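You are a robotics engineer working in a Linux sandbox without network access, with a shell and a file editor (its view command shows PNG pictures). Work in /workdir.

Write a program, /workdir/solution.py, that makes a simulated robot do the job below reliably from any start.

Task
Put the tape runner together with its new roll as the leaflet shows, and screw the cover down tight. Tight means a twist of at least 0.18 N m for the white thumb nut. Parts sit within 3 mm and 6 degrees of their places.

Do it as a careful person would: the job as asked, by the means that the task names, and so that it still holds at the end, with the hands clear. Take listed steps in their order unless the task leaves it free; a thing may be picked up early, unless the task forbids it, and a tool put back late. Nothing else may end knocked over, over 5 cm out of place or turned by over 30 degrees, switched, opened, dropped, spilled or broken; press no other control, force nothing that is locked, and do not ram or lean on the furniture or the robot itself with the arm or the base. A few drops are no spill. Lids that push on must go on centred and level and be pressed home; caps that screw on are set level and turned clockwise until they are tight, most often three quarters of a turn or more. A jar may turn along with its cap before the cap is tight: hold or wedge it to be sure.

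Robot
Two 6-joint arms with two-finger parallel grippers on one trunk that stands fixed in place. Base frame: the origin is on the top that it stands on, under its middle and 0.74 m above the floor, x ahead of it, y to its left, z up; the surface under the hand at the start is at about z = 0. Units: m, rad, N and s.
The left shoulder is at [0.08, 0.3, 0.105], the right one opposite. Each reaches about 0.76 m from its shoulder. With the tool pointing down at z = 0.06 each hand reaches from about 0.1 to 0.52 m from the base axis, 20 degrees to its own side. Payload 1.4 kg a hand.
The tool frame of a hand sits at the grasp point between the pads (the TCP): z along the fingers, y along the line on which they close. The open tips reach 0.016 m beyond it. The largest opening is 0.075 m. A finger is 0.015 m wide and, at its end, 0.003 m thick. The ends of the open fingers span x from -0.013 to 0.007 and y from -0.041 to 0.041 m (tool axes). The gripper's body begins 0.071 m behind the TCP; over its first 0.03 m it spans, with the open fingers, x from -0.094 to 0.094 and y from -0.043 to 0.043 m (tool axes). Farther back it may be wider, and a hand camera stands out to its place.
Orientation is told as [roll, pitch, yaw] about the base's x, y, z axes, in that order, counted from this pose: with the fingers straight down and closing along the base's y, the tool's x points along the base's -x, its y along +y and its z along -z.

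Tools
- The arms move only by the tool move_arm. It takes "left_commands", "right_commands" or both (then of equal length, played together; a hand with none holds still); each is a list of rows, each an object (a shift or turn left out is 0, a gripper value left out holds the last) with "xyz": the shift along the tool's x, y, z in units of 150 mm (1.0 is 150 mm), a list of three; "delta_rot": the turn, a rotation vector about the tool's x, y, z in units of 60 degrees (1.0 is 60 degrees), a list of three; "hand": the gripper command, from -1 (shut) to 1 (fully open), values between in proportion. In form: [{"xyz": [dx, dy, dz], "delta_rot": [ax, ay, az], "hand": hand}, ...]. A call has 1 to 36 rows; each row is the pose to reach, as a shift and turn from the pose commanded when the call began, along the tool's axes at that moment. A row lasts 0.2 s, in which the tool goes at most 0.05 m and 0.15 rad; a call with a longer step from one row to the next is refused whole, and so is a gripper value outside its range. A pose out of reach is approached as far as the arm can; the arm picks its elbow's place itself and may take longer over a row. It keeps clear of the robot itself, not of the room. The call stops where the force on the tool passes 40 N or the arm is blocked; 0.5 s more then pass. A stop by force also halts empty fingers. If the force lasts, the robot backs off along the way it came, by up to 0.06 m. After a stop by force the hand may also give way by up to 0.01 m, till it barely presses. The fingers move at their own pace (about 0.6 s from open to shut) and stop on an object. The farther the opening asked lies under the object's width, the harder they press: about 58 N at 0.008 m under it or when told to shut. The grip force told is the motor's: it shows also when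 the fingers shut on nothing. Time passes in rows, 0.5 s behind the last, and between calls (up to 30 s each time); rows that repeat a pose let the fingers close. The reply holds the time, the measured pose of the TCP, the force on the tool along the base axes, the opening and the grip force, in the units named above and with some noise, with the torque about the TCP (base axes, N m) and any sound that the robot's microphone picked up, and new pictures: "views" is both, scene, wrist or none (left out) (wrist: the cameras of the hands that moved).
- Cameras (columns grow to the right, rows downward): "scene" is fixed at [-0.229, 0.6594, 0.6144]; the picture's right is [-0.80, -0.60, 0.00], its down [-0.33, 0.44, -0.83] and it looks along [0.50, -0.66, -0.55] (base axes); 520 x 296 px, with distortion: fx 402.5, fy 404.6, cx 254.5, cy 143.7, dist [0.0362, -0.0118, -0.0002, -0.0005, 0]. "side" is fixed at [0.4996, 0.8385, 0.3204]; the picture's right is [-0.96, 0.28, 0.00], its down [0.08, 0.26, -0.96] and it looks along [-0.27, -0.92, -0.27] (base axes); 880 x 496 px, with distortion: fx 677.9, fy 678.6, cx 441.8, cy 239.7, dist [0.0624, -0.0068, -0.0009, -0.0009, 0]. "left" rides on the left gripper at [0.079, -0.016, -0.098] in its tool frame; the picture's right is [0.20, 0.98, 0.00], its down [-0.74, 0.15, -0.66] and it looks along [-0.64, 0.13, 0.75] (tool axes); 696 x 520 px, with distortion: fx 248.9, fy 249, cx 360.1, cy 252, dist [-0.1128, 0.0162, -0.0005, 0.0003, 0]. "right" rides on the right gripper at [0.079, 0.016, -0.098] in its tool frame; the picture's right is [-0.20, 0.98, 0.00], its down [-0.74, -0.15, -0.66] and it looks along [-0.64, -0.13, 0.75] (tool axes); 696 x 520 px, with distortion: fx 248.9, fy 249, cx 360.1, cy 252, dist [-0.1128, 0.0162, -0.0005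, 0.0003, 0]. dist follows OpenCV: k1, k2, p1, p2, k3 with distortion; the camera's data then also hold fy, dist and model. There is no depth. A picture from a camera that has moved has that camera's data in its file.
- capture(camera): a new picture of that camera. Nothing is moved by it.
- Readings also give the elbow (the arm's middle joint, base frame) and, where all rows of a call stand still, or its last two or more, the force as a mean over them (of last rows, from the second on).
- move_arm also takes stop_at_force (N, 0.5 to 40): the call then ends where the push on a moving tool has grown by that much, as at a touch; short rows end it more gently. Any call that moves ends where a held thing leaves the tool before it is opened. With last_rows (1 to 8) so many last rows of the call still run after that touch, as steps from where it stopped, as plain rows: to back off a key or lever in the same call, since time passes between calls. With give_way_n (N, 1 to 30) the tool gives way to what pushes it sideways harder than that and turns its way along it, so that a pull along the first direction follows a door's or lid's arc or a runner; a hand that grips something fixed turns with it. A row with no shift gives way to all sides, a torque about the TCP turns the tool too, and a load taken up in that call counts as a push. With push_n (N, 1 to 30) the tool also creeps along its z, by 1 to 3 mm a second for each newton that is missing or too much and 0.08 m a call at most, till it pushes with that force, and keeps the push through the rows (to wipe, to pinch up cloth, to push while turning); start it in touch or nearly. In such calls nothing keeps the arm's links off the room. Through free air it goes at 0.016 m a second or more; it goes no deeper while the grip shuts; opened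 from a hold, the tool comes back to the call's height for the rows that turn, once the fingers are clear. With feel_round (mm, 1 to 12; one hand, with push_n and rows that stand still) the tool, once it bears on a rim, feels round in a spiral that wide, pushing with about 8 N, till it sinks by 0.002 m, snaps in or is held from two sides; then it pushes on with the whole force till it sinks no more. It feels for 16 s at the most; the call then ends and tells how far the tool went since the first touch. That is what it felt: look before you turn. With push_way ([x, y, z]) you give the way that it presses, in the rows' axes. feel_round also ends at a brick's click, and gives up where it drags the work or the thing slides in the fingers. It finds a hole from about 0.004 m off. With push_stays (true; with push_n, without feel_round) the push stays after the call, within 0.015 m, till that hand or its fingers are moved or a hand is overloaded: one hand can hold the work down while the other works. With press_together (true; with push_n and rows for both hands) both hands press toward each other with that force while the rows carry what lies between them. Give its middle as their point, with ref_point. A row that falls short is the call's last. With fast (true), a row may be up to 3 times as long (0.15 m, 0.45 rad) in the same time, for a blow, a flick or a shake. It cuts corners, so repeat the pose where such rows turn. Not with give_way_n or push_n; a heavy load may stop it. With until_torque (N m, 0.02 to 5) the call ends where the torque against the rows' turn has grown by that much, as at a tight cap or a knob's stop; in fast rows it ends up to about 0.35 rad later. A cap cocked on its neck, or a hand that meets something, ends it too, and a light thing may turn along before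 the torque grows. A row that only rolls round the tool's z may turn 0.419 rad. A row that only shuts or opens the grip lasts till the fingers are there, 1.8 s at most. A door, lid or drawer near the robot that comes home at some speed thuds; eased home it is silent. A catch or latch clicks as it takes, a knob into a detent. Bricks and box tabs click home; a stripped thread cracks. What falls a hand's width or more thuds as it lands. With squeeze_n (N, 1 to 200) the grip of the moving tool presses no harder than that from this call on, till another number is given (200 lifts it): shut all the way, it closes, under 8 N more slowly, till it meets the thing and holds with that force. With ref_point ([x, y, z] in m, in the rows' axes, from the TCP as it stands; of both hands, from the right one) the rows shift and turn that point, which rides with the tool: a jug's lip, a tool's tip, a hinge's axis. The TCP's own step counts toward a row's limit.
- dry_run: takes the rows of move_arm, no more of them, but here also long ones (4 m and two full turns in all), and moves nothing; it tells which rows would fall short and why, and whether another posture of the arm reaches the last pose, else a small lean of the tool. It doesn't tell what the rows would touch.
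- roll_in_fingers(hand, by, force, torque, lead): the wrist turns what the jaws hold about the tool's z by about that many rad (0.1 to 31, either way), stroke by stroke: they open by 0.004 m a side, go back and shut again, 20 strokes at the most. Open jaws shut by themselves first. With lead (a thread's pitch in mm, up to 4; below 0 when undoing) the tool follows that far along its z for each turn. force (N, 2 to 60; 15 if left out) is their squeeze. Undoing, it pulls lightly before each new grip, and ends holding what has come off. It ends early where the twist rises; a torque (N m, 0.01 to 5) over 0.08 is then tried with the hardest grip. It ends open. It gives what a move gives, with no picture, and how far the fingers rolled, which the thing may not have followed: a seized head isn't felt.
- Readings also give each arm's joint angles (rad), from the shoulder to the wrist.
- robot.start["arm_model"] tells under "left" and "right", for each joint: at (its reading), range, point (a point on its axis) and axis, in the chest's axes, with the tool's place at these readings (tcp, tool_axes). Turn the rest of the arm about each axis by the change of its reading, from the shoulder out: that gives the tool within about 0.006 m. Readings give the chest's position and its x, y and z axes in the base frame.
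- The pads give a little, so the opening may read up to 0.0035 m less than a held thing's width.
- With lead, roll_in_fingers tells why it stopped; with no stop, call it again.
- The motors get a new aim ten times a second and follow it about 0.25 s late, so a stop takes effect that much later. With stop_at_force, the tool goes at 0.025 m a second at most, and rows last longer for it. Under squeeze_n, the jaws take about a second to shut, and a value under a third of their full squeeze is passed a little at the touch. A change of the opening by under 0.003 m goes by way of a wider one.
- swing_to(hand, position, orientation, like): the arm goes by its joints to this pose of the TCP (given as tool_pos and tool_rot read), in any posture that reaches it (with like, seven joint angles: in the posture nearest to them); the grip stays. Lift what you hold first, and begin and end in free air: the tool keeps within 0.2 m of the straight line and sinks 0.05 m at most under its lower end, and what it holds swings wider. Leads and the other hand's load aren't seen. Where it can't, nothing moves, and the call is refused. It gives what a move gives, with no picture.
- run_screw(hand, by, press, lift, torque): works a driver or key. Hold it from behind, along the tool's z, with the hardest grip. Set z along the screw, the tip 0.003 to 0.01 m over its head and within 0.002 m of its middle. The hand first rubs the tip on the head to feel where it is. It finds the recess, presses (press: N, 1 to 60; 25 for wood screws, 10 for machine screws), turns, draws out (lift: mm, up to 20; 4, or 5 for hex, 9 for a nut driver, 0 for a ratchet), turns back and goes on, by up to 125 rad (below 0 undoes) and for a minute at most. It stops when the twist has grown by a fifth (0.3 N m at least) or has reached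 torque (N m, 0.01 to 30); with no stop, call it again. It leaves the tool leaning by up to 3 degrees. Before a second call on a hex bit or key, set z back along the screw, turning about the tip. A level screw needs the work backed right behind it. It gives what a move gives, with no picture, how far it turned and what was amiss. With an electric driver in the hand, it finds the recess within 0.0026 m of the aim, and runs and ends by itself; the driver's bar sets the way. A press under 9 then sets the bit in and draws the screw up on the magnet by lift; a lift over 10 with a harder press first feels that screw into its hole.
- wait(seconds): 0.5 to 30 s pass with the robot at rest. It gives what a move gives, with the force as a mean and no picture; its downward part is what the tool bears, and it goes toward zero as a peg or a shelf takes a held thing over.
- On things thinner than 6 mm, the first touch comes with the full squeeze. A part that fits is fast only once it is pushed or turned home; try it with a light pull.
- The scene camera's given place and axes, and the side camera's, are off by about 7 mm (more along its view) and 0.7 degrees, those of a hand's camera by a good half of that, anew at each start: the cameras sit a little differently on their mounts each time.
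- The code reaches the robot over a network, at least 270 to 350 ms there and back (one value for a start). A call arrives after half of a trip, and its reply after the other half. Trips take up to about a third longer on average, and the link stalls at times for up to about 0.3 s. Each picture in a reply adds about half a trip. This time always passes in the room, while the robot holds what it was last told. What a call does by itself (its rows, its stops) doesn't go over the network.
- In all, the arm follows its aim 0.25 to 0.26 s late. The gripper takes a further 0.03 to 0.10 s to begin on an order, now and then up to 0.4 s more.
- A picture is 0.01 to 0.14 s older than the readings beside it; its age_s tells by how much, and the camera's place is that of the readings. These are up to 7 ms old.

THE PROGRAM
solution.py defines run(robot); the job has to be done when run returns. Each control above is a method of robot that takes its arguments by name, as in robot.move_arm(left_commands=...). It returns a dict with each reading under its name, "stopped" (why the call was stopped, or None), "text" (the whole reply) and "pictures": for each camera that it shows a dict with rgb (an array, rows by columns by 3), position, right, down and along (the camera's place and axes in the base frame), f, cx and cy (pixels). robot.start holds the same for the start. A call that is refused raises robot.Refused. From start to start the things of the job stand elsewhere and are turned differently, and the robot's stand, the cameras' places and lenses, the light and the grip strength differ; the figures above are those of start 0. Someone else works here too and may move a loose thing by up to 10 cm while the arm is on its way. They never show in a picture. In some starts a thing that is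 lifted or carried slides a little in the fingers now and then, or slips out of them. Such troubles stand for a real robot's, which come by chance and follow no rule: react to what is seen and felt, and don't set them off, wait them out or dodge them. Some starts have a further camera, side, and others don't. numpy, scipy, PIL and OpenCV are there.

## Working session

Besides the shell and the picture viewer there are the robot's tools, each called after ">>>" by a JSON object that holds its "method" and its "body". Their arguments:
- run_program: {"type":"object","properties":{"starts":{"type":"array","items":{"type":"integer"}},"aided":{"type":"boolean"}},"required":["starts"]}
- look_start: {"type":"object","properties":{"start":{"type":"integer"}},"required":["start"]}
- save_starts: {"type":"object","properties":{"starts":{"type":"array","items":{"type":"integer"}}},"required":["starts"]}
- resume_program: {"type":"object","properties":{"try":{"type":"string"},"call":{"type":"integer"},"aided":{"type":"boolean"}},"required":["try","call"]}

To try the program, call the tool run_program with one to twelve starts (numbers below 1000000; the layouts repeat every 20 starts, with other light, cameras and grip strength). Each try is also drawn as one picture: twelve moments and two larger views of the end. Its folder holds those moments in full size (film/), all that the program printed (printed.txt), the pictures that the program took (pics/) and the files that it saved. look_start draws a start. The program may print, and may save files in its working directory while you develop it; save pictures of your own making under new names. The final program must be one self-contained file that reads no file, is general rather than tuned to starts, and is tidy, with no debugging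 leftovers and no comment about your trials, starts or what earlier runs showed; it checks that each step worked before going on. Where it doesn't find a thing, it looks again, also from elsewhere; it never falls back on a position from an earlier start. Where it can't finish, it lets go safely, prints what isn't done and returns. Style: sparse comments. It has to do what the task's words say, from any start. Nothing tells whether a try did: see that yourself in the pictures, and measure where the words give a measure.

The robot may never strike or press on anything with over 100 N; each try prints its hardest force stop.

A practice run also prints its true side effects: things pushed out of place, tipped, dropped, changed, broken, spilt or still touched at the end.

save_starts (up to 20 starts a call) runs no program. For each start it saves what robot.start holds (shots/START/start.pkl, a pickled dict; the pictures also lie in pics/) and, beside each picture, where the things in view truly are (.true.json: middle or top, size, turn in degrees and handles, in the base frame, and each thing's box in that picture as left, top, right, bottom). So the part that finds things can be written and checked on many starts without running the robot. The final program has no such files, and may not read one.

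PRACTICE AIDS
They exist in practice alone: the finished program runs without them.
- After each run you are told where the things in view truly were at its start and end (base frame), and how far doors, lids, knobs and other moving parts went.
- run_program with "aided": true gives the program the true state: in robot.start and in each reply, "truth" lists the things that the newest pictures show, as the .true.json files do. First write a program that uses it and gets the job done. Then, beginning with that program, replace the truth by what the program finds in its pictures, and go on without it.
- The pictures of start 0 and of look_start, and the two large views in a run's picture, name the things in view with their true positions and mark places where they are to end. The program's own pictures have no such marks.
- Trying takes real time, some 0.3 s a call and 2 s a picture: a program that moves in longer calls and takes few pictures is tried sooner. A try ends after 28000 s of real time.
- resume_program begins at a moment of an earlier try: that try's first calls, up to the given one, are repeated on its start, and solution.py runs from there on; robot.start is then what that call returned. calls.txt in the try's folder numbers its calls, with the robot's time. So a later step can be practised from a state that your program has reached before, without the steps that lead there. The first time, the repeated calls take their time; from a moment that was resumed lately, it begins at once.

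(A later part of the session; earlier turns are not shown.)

View /workdir/runs/026_start75/film.png

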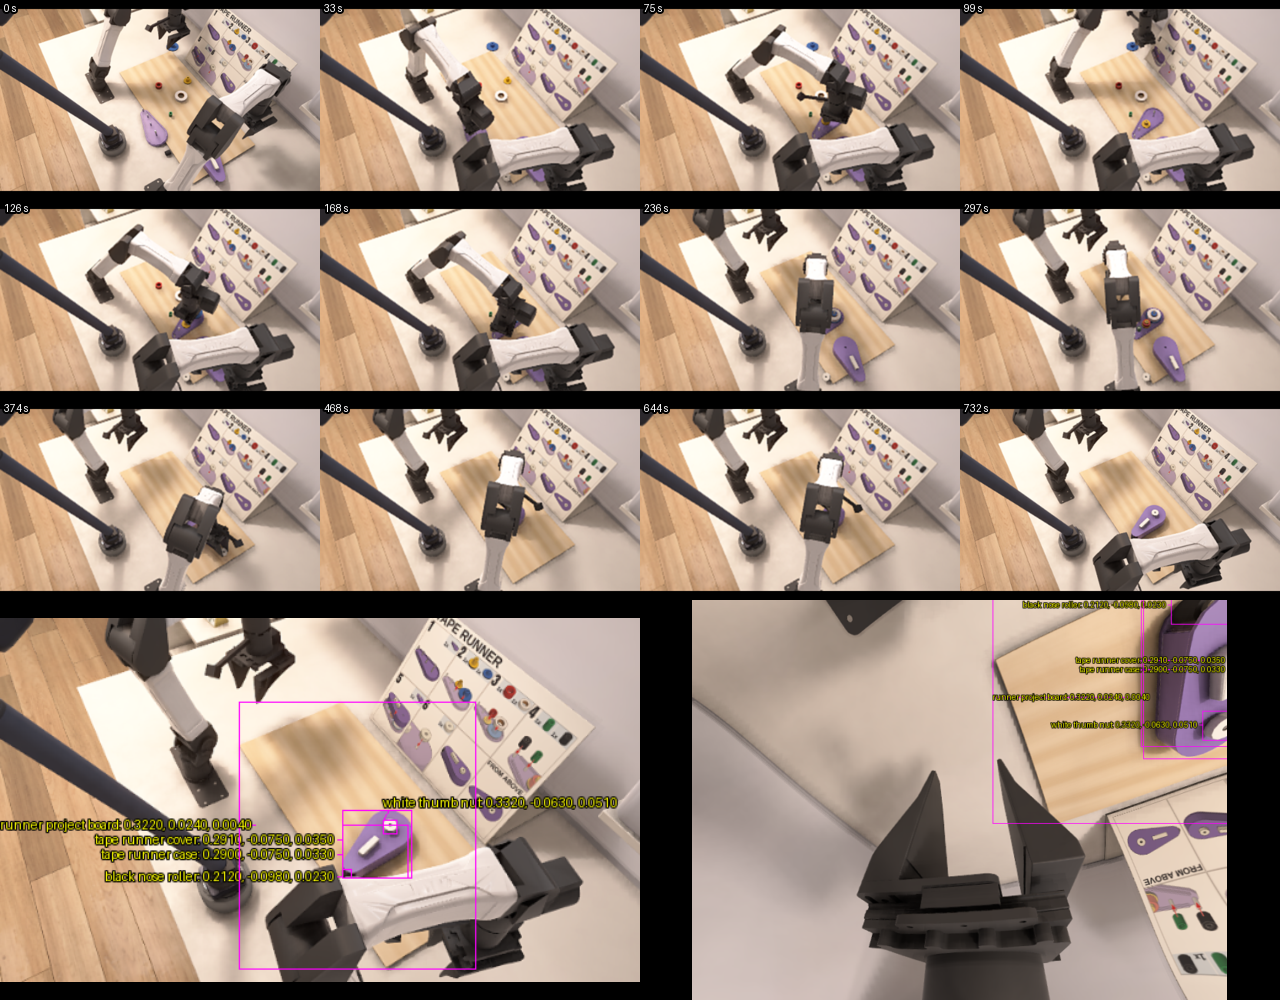

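```bash
cd /workdir && cat src/a_geom.py src/b_shapes.py
```

```text
"""Assembles the tape runner as its leaflet shows and screws the cover down.

Outlines of the parts, the board and the fingers are fitted to the hand cameras'
pictures. A Kalman filter joins the fits with the arms' readings, so that it learns
where the hands truly are, and every move is aimed and checked by it.
"""
from functools import partial
from itertools import product
from operator import itemgetter

import cv2
import numpy as np
from scipy.linalg import block_diag
from scipy.spatial import ConvexHull
from scipy.spatial.distance import cdist
from scipy.spatial.transform import Rotation

MM = 0.001
DEG = np.pi / 180
UP = np.array([0.0, 0.0, 1.0])
TOOL_DOWN = np.diag([-1.0, 1.0, -1.0])
norm = np.linalg.norm
first = itemgetter(0)


# ---------------------------------------------------------------- geometry

def rot(vector):
    return cv2.Rodrigues(np.asarray(vector, float))[0]


def rotvec(R):
    return Rotation.from_matrix(R).as_rotvec()


def orthogonal(axes):
    return Rotation.from_matrix(np.transpose(axes)).as_matrix()


def cross(a, b):
    return np.array([a[1] * b[2] - a[2] * b[1], a[2] * b[0] - a[0] * b[2], a[0] * b[1] - a[1] * b[0]])


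def frame(R=np.eye(3), p=(0, 0, 0)):
    T = np.eye(4)
    T[:3, :3], T[:3, 3] = R, p
    return T


def shift(x=0.0, y=0.0, z=0.0):
    return frame(p=(x, y, z))


def inv(T):
    return frame(T[:3, :3].T, -T[:3, :3].T @ T[:3, 3])


def apply(T, X):
    return np.asarray(X) @ T[:3, :3].T + T[:3, 3]


def twist(x):
    return frame(rot(x[3:6]), x[:3])


def untwist(T):
    return np.r_[T[:3, 3], rotvec(T[:3, :3])]


def distance(a, b):
    """How far apart two poses are, with a turn counted at an arm of 70 mm."""
    move = untwist(inv(a) @ b)
    return max(norm(move[:3]), 0.07 * norm(move[3:]))


def carry(T):
    """Turns a small twist of a frame into the twist of what rides on it at T."""
    J = np.zeros((6, 6))
    J[:3, :3] = J[3:, 3:] = T[:3, :3].T
    J[:3, 3:] = T[:3, :3].T @ np.cross(np.eye(3), T[:3, 3]).T
    return J


def spread(length, angle):
    return np.r_[np.broadcast_to(length, 3), np.broadcast_to(angle, 3)]


def doubt(length, angle, T=np.eye(4)):
    """The covariance of a pose T, where the frame it is given in is that unsure."""
    return carry(T) @ np.diag(spread(length, angle) ** 2) @ carry(T).T


def unit(v):
    return np.asarray(v, float) / (norm(v) + 1e-12)


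def wrap(angle):
    return (angle + np.pi) % (2 * np.pi) - np.pi


def heading(v):
    return np.arctan2(v[1], v[0])


def angle_about(axis, a, b):
    return np.arctan2(cross(a, b) @ axis, a @ b - (a @ axis) * (b @ axis))


def between(a, b):
    """The shortest rotation that takes direction a to direction b."""
    axis = cross(a, b)
    angle = np.arctan2(norm(axis), np.dot(a, b))
    if norm(axis) < 1e-9:
        axis = cross(a, np.eye(3)[np.argmin(np.abs(a))])
    return rot(unit(axis) * angle)


def tilt(T):
    return np.arccos(np.clip(T[2, 2], -1, 1))


def tool_axes(yaw, pitch=0.0):
    """Fingers down; a negative pitch swings them forward, away from the camera."""
    return rot(UP * yaw) @ rot([0, pitch, 0]) @ TOOL_DOWN


def outside(X, low, high):
    """How far points lie outside a box."""
    return norm(X - np.clip(X, low, high), axis=-1)


def ramp(x, low, high):
    return np.clip((x - low) / (high - low), 0, 1)


class Solid:
    """A convex body, given by its corners in mm."""

    def __init__(self, corners):
        self.corners = np.asarray(corners, float)[ConvexHull(corners).vertices] * MM
        hull = ConvexHull(self.corners)
        self.planes, self.faces = np.unique(hull.equations.round(7), axis=0), hull.simplices
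        self.middle = self.corners.mean(0)
        self.radius = norm(self.corners - self.middle, axis=1).max()

    def surface(self, spacing):
        """Points all over the body, about so many mm apart."""
        points = [self.corners]
        for face in self.corners[self.faces]:
            n = int(norm(face - np.roll(face, 1, 0), axis=1).max() / (spacing * MM)) + 1
            points.append(np.array([(i, j, n - i - j) for i in range(n + 1) for j in range(n + 1 - i)]) @ face / n)
        points = np.vstack(points)
        return points[np.unique(np.round(points / (spacing * MM)), axis=0, return_index=True)[1]]

    def depth(self, X):
        """How far points lie outside the body (negative: inside)."""
        return (X @ self.planes[:, :3].T + self.planes[:, 3]).max(-1)

    def pierced(self, eye, X, grow):
        """Whether the rays from eye to X meet the body before X, and at all."""
        start = self.planes[:, :3] @ eye + self.planes[:, 3] - grow
        rate = (X - eye) @ self.planes[:, :3].T + 1e-15
        t = -start / rate
        enter = np.where(rate < 0, t, -np.inf).max(1)
        leave = np.where(rate > 0, t, np.inf).min(1)
        met = (enter < leave) & (leave > 0)
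        return met & (enter < 1), met


def prism(outline, *levels):
    return np.vstack([np.c_[outline, np.full(len(outline), z)] for z in levels])


def box(xs, ys, zs):
    return np.array([(x, y, z) for x in xs for y in ys for z in zs], float)


def ring(radius, centre=(0, 0), sides=40):
    a = np.arange(sides) * 2 * np.pi / sides
    return centre + radius * np.c_[np.cos(a), np.sin(a)]


def cylinder(radius, *levels):
    return prism(ring(radius), *levels)


class Kinematics:
    """A waist, three parallel joints, and two wrist joints whose axes meet."""

    def __init__(self, model, chest):
        self.joints = [i for i, axis in enumerate(model["axis"]) if norm(axis) > 0.5]
        self.home = np.array(model["at"])[self.joints]
        self.low, self.high = np.array(model["range"])[self.joints].T
        self.points = apply(chest, np.array(model["point"])[self.joints])
        self.axes = np.array([chest[:3, :3] @ unit(model["axis"][i]) for i in self.joints])
        self.tool = chest @ frame(orthogonal(model["tool_axes"]), model["tcp"])
        self.waist = self.points[0]
        self.wrist = self.points[4] + self.axes[4] * (self.axes[4] @ (self.points[5] - self.points[4]))

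    def forward(self, q):
        """The tool's pose, its Jacobian in the tool's frame and the joints' places."""
        R, t = np.eye(3), np.zeros(3)
        axes, points = np.empty((6, 3)), np.empty((6, 3))
        for i in range(6):
            axes[i], points[i] = R @ self.axes[i], R @ self.points[i] + t
            R = R @ rot(self.axes[i] * (q[i] - self.home[i]))
            t = points[i] - R @ self.points[i]
        T = frame(R, t) @ self.tool
        return T, np.hstack([np.cross(axes, T[:3, 3] - points) @ T[:3, :3], axes @ T[:3, :3]]).T, points

    def inverse(self, goal):
        """Joint angles for a pose, and their least distance (rad) from a limit."""
        axes, points, hinge = self.axes, self.points, self.axes[1]
        G = goal @ inv(self.tool)
        wrist, turns = apply(G, self.wrist) - self.waist, np.zeros(6)
        turns[0] = angle_about(axes[0], self.wrist - self.waist, wrist)
        back = rot(-axes[0] * turns[0])
        R, wrist = back @ G[:3, :3], back @ wrist + self.waist
        lean = np.arcsin(np.clip([R @ axes[5] @ hinge, axes[5] @ hinge], -1, 1))
        turns[4] = (lean[0] - lean[1]) * np.sign(cross(axes[4], axes[5]) @ hinge)
        swing = rot(axes[4] * turns[4])
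        pitch = angle_about(hinge, swing @ axes[5], R @ axes[5])
        turns[5] = angle_about(axes[5], axes[4], (rot(hinge * pitch) @ swing).T @ R @ axes[4])
        reach = wrist - rot(hinge * pitch) @ (self.wrist - points[3]) - points[1]
        upper, fore = points[2] - points[1], points[3] - points[2]
        cosine = (reach @ reach - upper @ upper - fore @ fore) / (2 * norm(upper) * norm(fore))
        turns[2] = np.arccos(np.clip(cosine, -1, 1)) - angle_about(hinge, upper, fore)
        turns[1] = angle_about(hinge, upper + rot(hinge * turns[2]) @ fore, reach)
        turns[3] = pitch - turns[1] - turns[2]
        middle = (self.low + self.high) / 2
        q = middle + wrap(self.home + turns - middle)
        return q, min((q - self.low).min(), (self.high - q).min(), 0.99 - cosine)


# ---------------------------------------------------------------- colours
# A tint tells how much a colour is a thing's own, from 0 to 1. An edge rule
# tells how well the colours inside and outside an edge fit that edge.

def ratios(colour):
    log = np.log(colour + 8)
    return log[..., 0] - log[..., 1], log[..., 2] - log[..., 1]


def purple(colour):
    red, blue = ratios(colour)
    return ramp(blue, 0.08, 0.28) * ramp(red, -0.04, 0.06) * ramp(red - blue, 0.35, 0.15)


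def blue(colour):
    red, blue = ratios(colour)
    return ramp(blue - red, 0.15, 0.45) * ramp(red, 0.0, -0.08) * ramp(blue, 0.0, 0.12)


def yellow(colour):
    red, blue = ratios(colour)
    return ramp(blue, -0.35, -1.0) * ramp(red, 0.65, 0.45) * ramp(red, -0.2, -0.05)


def red(colour):
    red, blue = ratios(colour)
    return ramp(red, 0.35, 0.7) * ramp(red + blue, 0.0, 0.3)


def green(colour):
    red, blue = ratios(colour)
    return ramp(red, -0.08, -0.3) * ramp(blue, 0.0, -0.12)


def wood(colour):
    red, blue = ratios(colour)
    return ramp(red - blue, 0.12, 0.3) * ramp(blue, -0.75, -0.55) * ramp(blue, 0.0, -0.08)


def brown(colour):
    red, blue = ratios(colour)
    return ramp(red - blue, 0.35, 0.6) * ramp(red, 0.12, 0.25) * ramp(blue, -0.12, -0.25)


def pale(colour):
    red, blue = ratios(colour)
    return ramp(np.abs(red - blue), 0.3, 0.15) * ramp(np.abs(blue), 0.25, 0.12)


def black(colour):
    return ramp(colour.max(-1), 110, 70) * pale(colour + 30)


def brightness(colour):
    return np.log(colour.mean(-1) + 8)


def pierced_white(image):
    """Dark spots with a pale ring all round them."""
    circle = cv2.circle(np.zeros((7, 7), np.uint8), (3, 3), 3, 1)
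    light = brightness(image).astype(np.float32)
    paleness = cv2.blur(pale(image).astype(np.float32), (7, 7))
    return paleness * ramp(cv2.erode(light, circle) - light, 0.0, 0.35)


def leaving(tint):
    return lambda inner, outer: ramp(tint(inner) - tint(outer), 0.2, 0.6)


def entering(tint):
    return lambda inner, outer: ramp(tint(outer) - tint(inner), 0.2, 0.6)


def darker(inner, outer):
    return ramp(brightness(outer) - brightness(inner), 0.06, 0.25)


def core_edge(inner, outer):
    return darker(inner, outer) * ramp(np.abs(ratios(outer) - np.array(ratios(inner))).max(0), 0.02, 0.1)


def dark_edge(inner, outer):
    return ramp(brightness(outer) - brightness(inner), 0.2, 0.5) * ramp(inner.max(-1), 150, 110)


def yellow_edge(inner, outer):
    (red, blue), beyond = ratios(inner), ratios(outer)[1]
    glaring = ramp(blue, -0.32, -0.45) * ramp(beyond - blue, 0.08, 0.25) * ramp(np.abs(red), 0.3, 0.2)
    return np.maximum(leaving(yellow)(inner, outer), 0.6 * glaring)


def green_edge(inner, outer):
    shaded = dark_edge(inner, outer) * ramp(inner[..., 1] - inner[..., 0], -4, 8)
    return np.maximum(leaving(green)(inner, outer), 0.6 * shaded)


def finger_edge(inner, outer):
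    return 1.0 * (inner.max(-1) < 110) * (outer.max(-1) > 1.6 * inner.max(-1))


def white_edge(inner, outer):
    return pale(inner) * ramp(norm(inner - outer, axis=-1), 8, 20) * ramp(inner.max(-1), 50, 70)


def steel_edge(inner, outer):
    return 1.0 * (purple(inner) <= purple(outer) + 0.1)


def any_edge(inner, outer):
    return ramp(norm(inner - outer, axis=-1), 8, 20)


# ---------------------------------------------------------------- shapes (mm)

class Edge:
    """The outline of a convex set of corners.

    outer is its rule against the background and inner its rule against the thing
    itself. Edges of telling 1 or 2 have to be found, those of 0 only help.
    A flat one with facing 1 or -1 shows only from above or below. A chamfered
    one shifts with the light by its slop.
    """

    def __init__(self, corners, outer=None, inner=None, telling=1, facing=0, above=-1000, slop=0):
        self.corners = np.asarray(corners, float) * MM
        self.outer, self.inner, self.telling = outer, inner, telling
        self.facing, self.above, self.slop = facing, above * MM, slop * MM

    def sample(self, view, T):
        return silhouette(view, T, self.corners)


class Rim(Edge):
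    """The edges of a flat polygon that may reach past the camera."""

    def sample(self, view, T):
        ends = np.roll(self.corners, -1, 0)
        points = [np.linspace(a, b, int(norm(b - a) / 0.004), False)
                  for a, b in zip(self.corners, ends)]
        tangents = [np.tile(unit(p[0] - p[1]), (len(p), 1)) for p in points]
        return np.vstack(points), np.vstack(tangents)


class Shape:
    """A thing's build, z up from its foot. It is sought by its mark, a part of it with that tint."""

    def __init__(self, solids, edges, mark, tint, grip=(0, 0, 0), width=0, noise=0.3, reversible=False):
        self.solids = [Solid(corners) for corners in solids]
        self.edges, self.noise, self.reversible = edges, noise, reversible
        self.mark, self.tint, self.groups = mark * MM, tint, max(edge.telling for edge in edges)
        self.grip, self.width = np.array(grip) * MM, width * MM
        self.corners = np.vstack([solid.corners for solid in self.solids])
        self.middle = (self.corners.min(0) + self.corners.max(0)) / 2
        self.radius = norm((self.corners - self.middle)[:, :2], axis=1).max()
        self.flip = frame(rot([np.pi, 0, 0]), 2 * self.middle)
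        self.round = norm(self.middle[:2]) < MM and self.radius < 0.1
        self.cloud = np.vstack([solid.surface(max(4, self.radius / MM / 12)) for solid in self.solids])


def wheel(radius, hub, tint, rule, disc=4, height=25, bore=3.6):
    plate, boss = cylinder(radius, 0, disc), cylinder(hub, disc, height)
    return Shape([plate, boss],
                 [Edge(cylinder(radius, disc), rule, rule, facing=1),
                  Edge(boss, rule),
                  Edge(cylinder(radius, 0), dark_edge, telling=0),
                  Edge(boss, inner=any_edge, telling=0, above=disc + 3),
                  Edge(cylinder(hub, height), inner=any_edge, telling=0, facing=1),
                  Edge(cylinder(bore, height), inner=darker, telling=2, facing=1, slop=0.6),
                  Edge(cylinder(bore, 0), inner=darker, telling=2, facing=-1, slop=0.6)],
                 cylinder(radius, disc + 3), tint, (0, 0, 17), 2 * hub)


def tube(radius, bore, height, tint, rule, grip):
    body = cylinder(radius, 0, height)
    edges = [Edge(body, rule)]
    for level, facing in ((height, 1), (0, -1)):
        edges += [Edge(cylinder(radius, level), inner=any_edge, telling=0, facing=facing),
                  Edge(cylinder(bore, level), inner=darker, telling=0, facing=facing, slop=0.6)]
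    return Shape([body], edges, cylinder(radius + 2, height / 2), tint,
                 (0, 0, grip), 2 * radius, reversible=True)


def tape_roll(radius=27, core=14.4, height=15):
    body = cylinder(radius, 0, height)
    edges = [Edge(body, white_edge)]
    for level, facing in ((height, 1), (0, -1)):
        edges += [Edge(cylinder(core, level), inner=core_edge, telling=2, facing=facing),
                  Edge(cylinder(radius, level), inner=any_edge, telling=0, facing=facing)]
    return Shape([body], edges, cylinder(core, height), brown, (0, 0, 10), 2 * radius, reversible=True)


def thumb_nut(radius=13.8, collar=7.7, step=4, bore=3.4, height=14):
    head, foot = cylinder(radius, step, height), cylinder(collar, 0, step)
    return Shape([head, foot],
                 [Edge(head, white_edge, slop=0.1),
                  Edge(cylinder(bore, height), inner=darker, telling=2, facing=1),
                  Edge(cylinder(bore, 0), inner=darker, telling=2, facing=-1),
                  Edge(cylinder(radius, height), inner=any_edge, telling=0, facing=1),
                  Edge(foot, white_edge, any_edge, telling=0)],
                 cylinder(bore, height), pierced_white, (0, 0, 10.5), 2 * radius)


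def teardrop(radius, *nose):
    a = np.radians(np.linspace(77, 283, 15))
    half = np.array(nose, float)
    return np.vstack([radius * np.c_[np.cos(a), np.sin(a)], half * [1, -1], half[::-1]])


PINS = {"post": (0, 0, 48.5), "drive": (50.5, 0, 26.4),
        "guide": (90.1, -5.05, 26.4), "nose": (125.1, 0, 26.4)}
PLATE = 3.9
OUTLINE = teardrop(43.9, (119.4, 17.4), (128, 11), (130.8, 0))


def runner_case():
    plate, rim = prism(OUTLINE, 0, PLATE), prism(teardrop(40.7, (118, 14.4)), PLATE, 9)
    pins = [np.vstack([prism(ring(3, (x, y), 16), PLATE, top - 1.25), prism(ring(1.75, (x, y), 16), top)])
            for x, y, top in PINS.values()]
    return Shape([plate, rim] + pins,
                 [Edge(plate, leaving(purple)), Edge(rim, leaving(purple))]
                 + [Edge(pin, steel_edge, steel_edge, telling=2, above=12) for pin in pins],
                 prism(OUTLINE, 0, 6), purple, (50.5, 0, 19), 6)


def runner_cover(top=31, front=119.4, side=17.4, bar0=40, bar1=90, bar=7, bar_top=45, hole=3.7, soft=3.0):
    walls = prism(teardrop(43.9, (front, side)), 0, top)
    lid = prism(OUTLINE, top - 3, top)
    ball = [soft * unit(v) for v in box(*[(-1, 0, 1)] * 3)]
    core = box((bar0 + soft, bar1 - soft), (soft - bar, bar - soft), (top + soft, bar_top - soft))
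    handle = (core[:, None] + ball).reshape(-1, 3)
    return Shape([walls, lid, handle],
                 [Edge(walls, leaving(purple)), Edge(lid, leaving(purple)),
                  Edge(handle, white_edge, entering(purple), telling=2, slop=0.2),
                  Edge(cylinder(hole, top), inner=darker, telling=0, facing=1)],
                 prism(OUTLINE, 0, top), purple, ((bar0 + bar1) / 2, 0, top + 9), 2 * bar)


def project_board():
    outline = [(145, 300), (-145, 300), (-145, -300), (145, -300)]
    return Shape([prism(outline, 0, 8)], [Rim(prism(outline, level), leaving(wood)) for level in (0, 8)],
                 prism(outline, 8), wood, noise=0.6)
```

```bash
cd /workdir && cat src/c_view.py src/d_filter.py dev/rec.py; cat dev/tr.sh dev/ov.sh
```

```text
# ---------------------------------------------------------------- pictures

class View:
    """A hand camera's picture, white-balanced on the gripper's grey body."""

    def __init__(self, picture):
        rgb = picture["rgb"]
        self.focal = np.array([picture["f"], picture.get("fy", picture["f"])])
        self.centre = np.array([picture["cx"], picture["cy"]])
        self.distortion = np.array(picture.get("dist", np.zeros(5)), float)
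        self.size = np.array(rgb.shape[1::-1])
        self.told = frame(orthogonal([picture[k] for k in ("right", "down", "along")]), picture["position"])
        column = int(self.centre[0])
        grey = rgb[-45:-5, column - 25:column + 25].mean((0, 1)) + 1
        self.image = (rgb * (grey.mean() / grey)).astype(np.float32)

    def pixels(self, X):
        xy = X[..., :2] / np.maximum(X[..., 2:], 0.005)
        x, y = xy[..., 0], xy[..., 1]
        r2 = x * x + y * y
        k1, k2, p1, p2 = self.distortion[:4]
        skew = np.stack([2 * p1 * x * y + p2 * (r2 + 2 * x * x),
                         2 * p2 * x * y + p1 * (r2 + 2 * y * y)], -1)
        return (xy * (1 + k1 * r2 + k2 * r2 * r2)[..., None] + skew) * self.focal + self.centre

    def rays(self, uv):
        X = np.concatenate([(uv - self.centre) / self.focal, np.ones(uv.shape[:-1] + (1,))], -1)
        for _ in range(15):
            X[..., :2] += (uv - self.pixels(X)) / self.focal
        return X

    def shows(self, X, margin=4):
        uv = self.pixels(X)
        return (X[..., 2] > 0.02) & ((uv > margin) & (uv < self.size - 1 - margin)).all(-1)

    def colours(self, uv):
        uv = uv.astype(np.float32)
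        return cv2.remap(self.image, uv[..., 0], uv[..., 1], cv2.INTER_LINEAR,
                         borderMode=cv2.BORDER_REPLICATE)

    def find_edges(self, uv, normal, reach, rule):
        """Offset along each normal to the best edge that fits the rule, and its weight."""
        t = np.arange(-round(2 * reach) - 4, round(2 * reach) + 5) / 2
        line = uv[:, None] + t[:, None] * normal[:, None]
        along = (normal[:, ::-1] * [1, -1])[:, None]
        colour = sum(self.colours(line + k * along) for k in (-1, 0, 1)) / 3
        slope = norm(colour[:, 2:] - colour[:, :-2], axis=2)
        before, here, after, t = slope[:, 2:-4], slope[:, 3:-3], slope[:, 4:-2], t[4:-4]
        peak = (here >= before) & (here > after) & (here > 3)
        score = peak * rule(colour[:, :-8], colour[:, 8:]) * here / (here + 40)
        best = (score * np.exp(-0.5 * (t / reach) ** 2)).argmax(1)
        rows = np.arange(len(best))
        found = score[rows, best] > 0
        a, b, c = before[rows, best], here[rows, best], after[rows, best]
        return t[best] + found * 0.25 * (a - c) / np.minimum(a - 2 * b + c, -1e-6), found * b / (b + 12)

    def best_shift(self, traces, reach):
        """The shift in the picture at which an outline meets most edges."""
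        steps = np.arange(-reach, reach + 0.1, 1.0 if reach < 12 else 1.5)
        shifts = np.stack(np.meshgrid(steps, steps), -1).reshape(-1, 2)
        total = np.zeros(len(shifts))
        for trace in traces:
            uv, normal = trace.uv[::2, None] + shifts, trace.normal[::2, None]
            inner, outer = self.colours(uv - 1.6 * normal), self.colours(uv + 1.6 * normal)
            contrast = norm(inner - outer, axis=2)
            total += (trace.rule(inner, outer) * contrast / (contrast + 25)).sum(0)
        return shifts[np.argmax(total * (1 - 0.1 * (norm(shifts, axis=1) / reach) ** 2))]


class Trace:
    """Points on an edge of a model, where the picture should show them."""

    def __init__(self, view, T, points, tangents, rule, telling=1, slop=0.0):
        self.points, self.rule, self.telling = points, rule, telling
        self.slop = slop * view.focal[0] / norm(apply(T, points[0]))
        self.uv = view.pixels(apply(T, points))
        along = view.pixels(apply(T, points + 1e-5 * tangents)) - self.uv
        self.normal = along[:, ::-1] * [1, -1] / (norm(along, axis=1)[:, None] + 1e-15)


def silhouette(view, T, corners):
    seen = apply(T, corners)
    if (seen[:, 2] < 0.02).any():
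        seen = seen[seen[:, 2] >= 0.02]
        corners = apply(inv(T), seen)
    if len(corners) < 3:
        return np.empty((0, 3)), np.empty((0, 3))
    flat = seen[:, :2] / seen[:, 2:] * view.focal
    begin = cv2.convexHull(flat.astype(np.float32), returnPoints=False)[:, 0]
    end = np.roll(begin, -1)
    length = norm(flat[end] - flat[begin], axis=1) + 1e-9
    run = np.r_[0, np.cumsum(length)]
    count = int(np.clip(run[-1] / 2, 16, 300))
    s = (np.arange(count) + 0.5) * run[-1] / count
    k = np.searchsorted(run, s) - 1
    edge = corners[end[k]] - corners[begin[k]]
    return (corners[begin[k]] + edge * ((s - run[k]) / length[k])[:, None],
            edge / (norm(edge, axis=1)[:, None] + 1e-12))


def hidden(X, blockers, or_before=False):
    """Which points (camera frame) lie behind any of the (pose, solid, margin) blockers, or before one."""
    hid = np.zeros(len(X), bool)
    way = X / norm(X, axis=1)[:, None]
    X = X - 3 * MM * way
    for T, solid, margin in blockers:
        near = ~hid & (norm(np.cross(way, apply(T, solid.middle)), axis=1) < solid.radius + margin)
        if near.any():
            back = inv(T)
            hid[near] = solid.pierced(back[:3, 3], apply(back, X[near]), margin)[int(or_before)]
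    return hid


def trace_shape(view, T, shape, blockers, alike=()):
    """The shape's edges in sight, and the share of its telling edges that they make up.

    Its outline does not show against the solids that are alike in colour.
    """
    eye = inv(T)[:3, 3]
    traces, possible, in_sight = [], 0, 0
    for edge in shape.edges:
        if edge.facing and edge.facing * unit(eye - edge.corners.mean(0))[2] < 0.2:
            continue
        points, tangents = edge.sample(view, T)
        if not len(points):
            continue
        X, backed = apply(T, points), np.zeros(len(points), bool)
        shown = (points[:, 2] >= edge.above) & ~hidden(X, alike if edge.telling == 1 else (), True)
        for solid in shape.solids:
            before, met = solid.pierced(eye, points, -0.15 * MM)
            shown &= ~before
            backed |= met
        clear = view.shows(X)
        clear[clear] = ~hidden(X[clear], blockers)
        for rule, where in ((edge.outer, ~backed), (edge.inner, backed)):
            if rule is None:
                continue
            use = shown & where & clear
            if edge.telling == 1:
                possible += (shown & where).sum()
                in_sight += use.sum()
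            if use.any():
                traces.append(Trace(view, T, points[use], tangents[use], rule, edge.telling, edge.slop))
    return traces, in_sight / max(possible, 1)


class Fit:
    """Fits a pose in the camera's frame to a picture's edges, held by a prior.

    The seventh unknown is how far all edges seem grown by blur, in pixels.
    """

    def __init__(self, view, T, covariance, tracer, noise=0.3):
        self.view, self.T, self.start, self.noise = view, T, T, noise
        self.quality = self.score = self.count = self.groups = self.surprise = self.grown = 0.0
        self.prior = np.linalg.inv(covariance)
        traces, self.share = tracer(T)
        traces = [t for t in traces if t.telling]
        if sum(len(t.uv) for t in traces) < 12:
            return
        uv, J = self.slopes(*(np.vstack([getattr(t, k) for t in traces]) for k in ("points", "normal")))
        reach = min(3 * np.sqrt(np.percentile((J @ covariance * J).sum(1), 90)), 30)
        size = np.ptp(uv, axis=0).max()
        if reach > size / 6:
            move = view.best_shift(traces, reach)
            self.solve([(t, t.normal @ move, np.ones(len(t.uv))) for t in traces], 1.5)
            reach = size / 6
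        while reach > 3.5:
            self.refine(tracer, reach)
            reach *= 0.6
        for reach in (3, 2, 1.5):
            self.refine(tracer, reach)

    def slopes(self, points, normal):
        X = apply(self.T, points)
        uv = self.view.pixels(X)
        slope = ((self.view.pixels(X + np.eye(3)[:, None] * 1e-6) - uv) * normal).sum(2).T * 1e6
        slope = slope @ self.T[:3, :3]
        return uv, np.c_[slope, np.cross(points, slope)]

    def refine(self, tracer, reach):
        traces, self.share = tracer(self.T)
        traces = [t for t in traces if t.telling or reach <= 6]
        self.quality = self.score = self.count = 0
        if any(t.telling for t in traces):
            self.solve([(t, *self.view.find_edges(t.uv, t.normal, reach + t.slop, t.rule)) for t in traces],
                       reach / 4)

    def solve(self, found, scale):
        points = np.vstack([t.points for t, _, _ in found])
        normal = np.vstack([t.normal for t, _, _ in found])
        target = np.vstack([t.uv + offset[:, None] * t.normal for t, offset, _ in found])
        weight = np.concatenate([w for _, _, w in found])
        telling = np.concatenate([np.full(len(w), t.telling) for t, _, w in found])
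        slop = np.concatenate([np.full(len(w), 1 + t.slop / self.noise) for t, _, w in found])
        # Neighbouring points err alike, so a long outline counts as fewer of them.
        sigma = self.noise * max(2.0, np.sqrt(len(points) / 30)) * max(1, scale * 2)
        for _ in range(3):
            uv, J = self.slopes(points, normal)
            J = np.c_[J, np.ones(len(J))] / slop[:, None]
            error = (((uv - target) * normal).sum(1) + self.grown) / slop
            W = weight ** 2 / (1 + (error / scale) ** 2) / sigma ** 2
            info, pull = J.T @ (J * W[:, None]), -J.T @ (W * error)
            info[6, 6] += 0.15 ** -2
            pull[6] -= self.grown * 0.15 ** -2
            total, offset = info.copy(), untwist(inv(self.start) @ self.T)
            total[:6, :6] += self.prior
            step = np.linalg.solve(total, pull - np.r_[self.prior @ offset, 0])
            self.T, self.grown = self.T @ twist(step), self.grown + step[6]
        self.info = info[:6, :6] - np.outer(info[:6, 6], info[6, :6]) / info[6, 6]
        self.pull = pull[:6] - info[:6, 6] * pull[6] / info[6, 6] + self.info @ offset
        self.surprise = offset @ self.prior @ offset
        self.count, self.groups = (telling > 0).sum(), sum((telling == k).sum() > 7 for k in (1, 2))
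        met = (weight > 0) / (1 + (error / (2.7 * self.noise)) ** 4)
        shares = [(met[telling == k].sum() + 2) / ((telling == k).sum() + 2) for k in (1, 2)]
        self.quality = min(shares[0], 1.4 * shares[1])
        self.score = np.mean(np.sqrt(weight) / (1 + (error / (1.5 * self.noise)) ** 2))


# ---------------------------------------------------------------- estimation

class Filter:
    """One Kalman filter over the arms' errors and the things' poses."""

    def __init__(self):
        self.covariance, self.members = np.zeros((0, 0)), []

    def enrol(self, member, sigma):
        member.slots = len(self.covariance) + np.arange(len(sigma))
        self.covariance = block_diag(self.covariance, np.diag(sigma ** 2))
        self.members.append(member)

    def select(self, slots):
        return np.eye(len(self.covariance))[slots]

    def rewrite(self, slots, J, sigma=0.0):
        """Makes the unknowns in these slots J times all unknowns, plus noise."""
        self.covariance[slots] = J @ self.covariance
        self.covariance[:, slots] = self.covariance @ J.T
        self.covariance[slots, slots] += sigma ** 2

    def project(self, J):
        return J @ self.covariance @ J.T

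    def fuse(self, J, info, pull, floor=0.0):
        """Takes in evidence on J times the unknowns, given in information form."""
        gain = self.covariance @ J.T @ np.linalg.inv(np.eye(len(J)) + info @ (self.project(J) + floor))
        self.covariance -= gain @ info @ J @ self.covariance
        self.covariance = (self.covariance + self.covariance.T) / 2
        for member in self.members:
            member.nudge(gain[member.slots] @ pull)

    def assume(self, J, error, sigma, limit=np.inf):
        """Takes in that J times the unknowns equals error, unless that is too unlikely."""
        if error @ np.linalg.solve(self.project(J) + np.diag(sigma ** 2), error) > limit:
            return False
        self.fuse(J, np.diag(sigma ** -2.0), error / sigma ** 2)
        return True


class Thing:
    """A rigid thing that lies in the room, sits on the case or rides in a hand."""

    def __init__(self, name, shape, filter_):
        self.name, self.shape, self.filter = name, shape, filter_
        self.parent, self.local, self.laid_at = None, np.eye(4), []
        self.known = self.resting = self.stale = False
        filter_.enrol(self, np.ones(6))

    @property
    def pose(self):
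        return self.local if self.parent is None else self.parent.pose @ self.local

    @property
    def middle(self):
        return apply(self.pose, self.shape.middle)

    def jacobian(self):
        J = self.filter.select(self.slots)
        return J if self.parent is None else J + carry(self.local) @ self.parent.jacobian()

    def nudge(self, step):
        self.local = self.local @ twist(step)

    def loosen(self, covariance):
        self.filter.covariance[np.ix_(self.slots, self.slots)] += covariance
        self.resting &= np.trace(covariance[3:5, 3:5]) < 1e-4

    def put(self, parent, local, sigma):
        self.parent, self.local, self.known, self.resting = parent, local, True, False
        self.filter.rewrite(self.slots, 0 * self.filter.select(self.slots), sigma)

    def attach(self, parent):
        T, J = self.pose, self.jacobian()
        if parent is not None:
            T = inv(parent.pose) @ T
            J = J - carry(T) @ parent.jacobian()
        self.parent, self.local, self.resting = parent, T, False
        self.filter.rewrite(self.slots, J)

    def flip(self):
        """Takes the other end of a reversible thing for its foot."""
        self.local = self.local @ self.shape.flip
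        self.filter.rewrite(self.slots, carry(self.shape.flip) @ self.filter.select(self.slots))

    def rides(self, other):
        return self.parent is other or isinstance(self.parent, Thing) and self.parent.rides(other)

    def solids(self):
        T = self.pose
        return [(T, solid) for solid in self.shape.solids]


# ---- dev recorder
import pickle as _pickle, traceback as _tb, time as _time, sys as _sys
np.set_printoptions(precision=1,suppress=True,linewidth=200)
def _dump(sc):
    names={id(x):x.name for x in sc.things+[sc.board]};names.update({id(h):h.side for h in sc.hands});names[id(None)]=None
    return dict(cov=sc.filter.covariance.astype(np.float64).copy(),
        hands=[dict(offsets=h.offsets,play=h.play,base=h.base,q=h.q,aim=h.aim,mount=h.mount,load=names[id(h.load)],reply={k:v for k,v in h.reply.items() if k not in('pictures','truth','text')}) for h in sc.hands],
        things=[dict(parent=names[id(t.parent)],local=t.local,known=t.known,resting=t.resting,stale=t.stale) for t in sc.things+[sc.board]],
        extra={k:v for k,v in vars(sc).items() if isinstance(v,(bool,int,float,np.bool_,np.ndarray)) or k=='reserved'})
def _restore(sc,d):
    by={x.name:x for x in sc.things+[sc.board]};by.update({h.side:h for h in sc.hands});by[None]=None
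    for h,s in zip(sc.hands,d['hands']):
        h.read(s['reply']);h.offsets,h.play,h.base,h.q,h.mount,h.load=s['offsets'],s['play'],s['base'],s['q'],s['mount'],by[s['load']];h.nudge(np.zeros(18));h.aim=s.get('aim',h.reading)
    for t,s in zip(sc.things+[sc.board],d['things']):
        t.parent,t.local,t.known,t.resting=by[s['parent']],s['local'],s['known'],s['resting'];t.stale=s.get('stale',False)
    sc.filter.covariance=d['cov'].copy();vars(sc).update(d['extra'])
class _Rec:
    def __init__(s, robot):
        s._r=robot; s.start=robot.start; s.Refused=robot.Refused; s.log=[('start',{},s._strip(robot.start))]; s.n=0; s.states={}; s.sc=None
    def _strip(s, r):
        r=dict(r)
        if r.get('pictures'):
            r['pictures']={k:{**p,'rgb':cv2.imencode('.jpg',p['rgb'][...,::-1],[cv2.IMWRITE_JPEG_QUALITY,98,cv2.IMWRITE_JPEG_SAMPLING_FACTOR,cv2.IMWRITE_JPEG_SAMPLING_FACTOR_444])[1].tobytes(),'bgr':1} for k,p in r['pictures'].items() if k in('left','right')}
        return r
    def __getattr__(s, name):
        if name.startswith('_'): raise AttributeError(name)
        f=getattr(s._r,name)
        def call(**kw):
            r=f(**kw); s.n+=1; s.log.append((name,kw,s._strip(r)))
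            if name=='capture' and s.sc: s.states[s.n]=_dump(s.sc)
            if name!='move_arm' and name!='capture': print('   ',s.n,name,kw,r['text'][:300].replace('\n',' '))
            return r
        return call
def _fmt(a):
    if isinstance(a,Thing): return a.name
    if isinstance(a,Hand): return a.side
    if isinstance(a,float): return '%.4f'%a
    if isinstance(a,np.ndarray) and a.shape==(4,4): return str((a[:3,3]*1000).round())
    if isinstance(a,(bool,int,str)) or a is None: return str(a)
    if isinstance(a,tuple): return '('+','.join(map(_fmt,a))+')'
    return '.'
def _trace(cls,name,state=False):
    if not hasattr(cls,name): return
    f=getattr(cls,name)
    def g(self,*a,**k):
        REC.sc=self
        if state: REC.states[('at',REC.n)]=_dump(self)
        print(f'#{REC.n} {name}',*map(_fmt,a));return f(self,*a,**k)
    setattr(cls,name,g)
def _install():
    for n in 'survey take pick put_down release line_up hold take_case take_part clear recover snug stand_clear'.split(): _trace(Assembler,n)
    for n in 'fit_part present tighten step'.split(): _trace(Assembler,n,True)
    follow,accept,track,detect,transfer,grip=Hand.follow,Scene.accept,Scene.track,Scene.detect,Planner.transfer,Hand.grip
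    def _follow(h,poses,*a,**k):
        r=follow(h,poses,*a,**k);e=poses[-1][:3,3]-h.pose[:3,3]
        m=''
        if h.load and h.load.name in SEATS and norm(REC.sc.misfit(h.load)[:2,3])<.02: x=untwist(REC.sc.misfit(h.load));m=f'misfit {x[:3]*1000} {x[3:]/DEG}'
        print(f'   {REC.n} mv {h.side[0]} n{len(poses)} at {(h.pose[:3,3]*1000).round()} short {e*1000} {rotvec(poses[-1][:3,:3]@h.pose[:3,:3].T)/DEG} F{h.force} T{h.torque[2]:.2f} w{h.opening*1000:.1f} {(h.stopped or "")[:110]} {h.reply.get("sound") or ""} {m}');return r
    def _grip(h,*a,**k):
        grip(h,*a,**k);print(f'   {REC.n} grip {a} -> {h.opening*1000:.1f} F{h.force} {h.stopped or ""}')
    def _accept(s,h,t,fit):
        s._last=fit;accept(s,h,t,fit)
    def _track(s,h,v,t,wanted):
        b=inv(h.pose)@t.pose;s._last=None;r=track(s,h,v,t,wanted)
        if wanted:
            f=s._last or s.measure(h,v,t);a=inv(h.pose)@t.pose;m=''
            if t.name in SEATS and s.case.known and norm(s.misfit(t)[:2,3])<.02: x=untwist(s.misfit(t));m=f'misfit {x[:3]*1000} {x[3:]/DEG}'
            print(f'   {REC.n} see {t.name} {r} q{f.quality:.2f} sc{f.score:.2f} sh{f.share:.2f} su{f.surprise:.0f} d{(a[:3,3]-b[:3,3])*1000} {rotvec(a[:3,:3]@b[:3,:3].T)/DEG} tilt{tilt(t.pose)/DEG:.1f}{"r"*bool(t.resting)} {m}')
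        return r
    def _detect(s,h,v,t,*a,**k):
        r=detect(s,h,v,t,*a,**k)
        if r: print(f'   {REC.n} detect {t.name} {(t.middle*1000).round()} tilt{tilt(t.pose)/DEG:.1f}{"r"*bool(t.resting)}')
        return r
    def _transfer(s,t,*a,**k):
        t0=_time.process_time();r=transfer(s,t,*a,**k)
        if r[1]:
            P,Q=t.pose@r[2],r[3]@r[2]
            print(f'   plan {t.name} cost{r[0]:.1f} {r[1].side} pitch {np.arcsin(P[2,0])/DEG:.0f}->{np.arcsin(Q[2,0])/DEG:.0f} yaw {heading(-P[:2,0])/DEG:.0f}->{heading(-Q[:2,0])/DEG:.0f} to {_fmt(r[3])} {_time.process_time()-t0:.1f}s')
        else: print('   plan',t.name,'none')
        return r
    Hand.follow,Scene.accept,Scene.track,Scene.detect,Planner.transfer,Hand.grip=_follow,_accept,_track,_detect,_transfer,_grip
def _pic(p):
    if not isinstance(p['rgb'],bytes): return p
    im=cv2.imdecode(np.frombuffer(p['rgb'],np.uint8),1);return {**p,'rgb':im[...,::-1].copy() if p.get('bgr') else im}
def resumed(robot,folder,call):
    log=_pickle.load(open(f'/workdir/runs/{folder}/log.pkl','rb'));states=_pickle.load(open(f'/workdir/runs/{folder}/states.pkl','rb'))
    now=robot.start;st=dict(log[0][2]);st['pictures']={k:_pic(p) for k,p in st['pictures'].items()}
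    robot.start=st;robot.log=log[:1]+[None]*call;robot.n=call
    sc=Assembler(robot)
    for h in sc.hands: h.lens=View(st['pictures'][h.side])
    _restore(sc,states[('at',call)] if ('at',call) in states else states[call]);robot.sc=sc
    return sc
class _Tee:
    def __init__(s): s.lines=[]
    def write(s,x): s.lines.append(x)
    def flush(s): pass
_run=run
def run(robot):
    global REC
    REC=rec=_Rec(robot); t=_time.process_time();_install();out=_sys.stdout;_sys.stdout=tee=_Tee()
    try: _run(rec)
    except Exception: _tb.print_exc(file=_sys.stdout)
    _sys.stdout=out;text=''.join(tee.lines);open('trace.txt','w').write(text)
    print('\n'.join(l[:160] for l in text.split('\n') if l and l[0] not in '# ')[-900:])
    print('calls',rec.n,'pics',sum(1 for l in rec.log if l and l[0]=='capture'),'cpu',round(_time.process_time()-t))
    _pickle.dump(rec.log,open('log.pkl','wb'));_pickle.dump(rec.states,open('states.pkl','wb'))
#!/bin/bash
# tr.sh RUN START FROM TO : trace lines by call number
awk -v a=$3 -v b=$4 '{ if (match($0,/^(#|   )[0-9]+/)) { n=substr($0,RSTART,RLENGTH); gsub(/[# ]/,"",n); n=n+0 } if (n>=a && n<=b) print }' /workdir/runs/$(printf %03d $1)_start$2/trace.txt | sed -E 's/  +/ /g; s/\[ /[/g; s/ \]/]/g; s/; the commanded.*//' | cut -c1-${5:-170}
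#!/bin/bash
grep -v '^   [0-9]' /workdir/runs/$(printf %03d $1)_start$2/trace.txt | grep -v -E 'line_up| hold | release | present |step$| take |recover| pick |fit_part' | cut -c1-110
```

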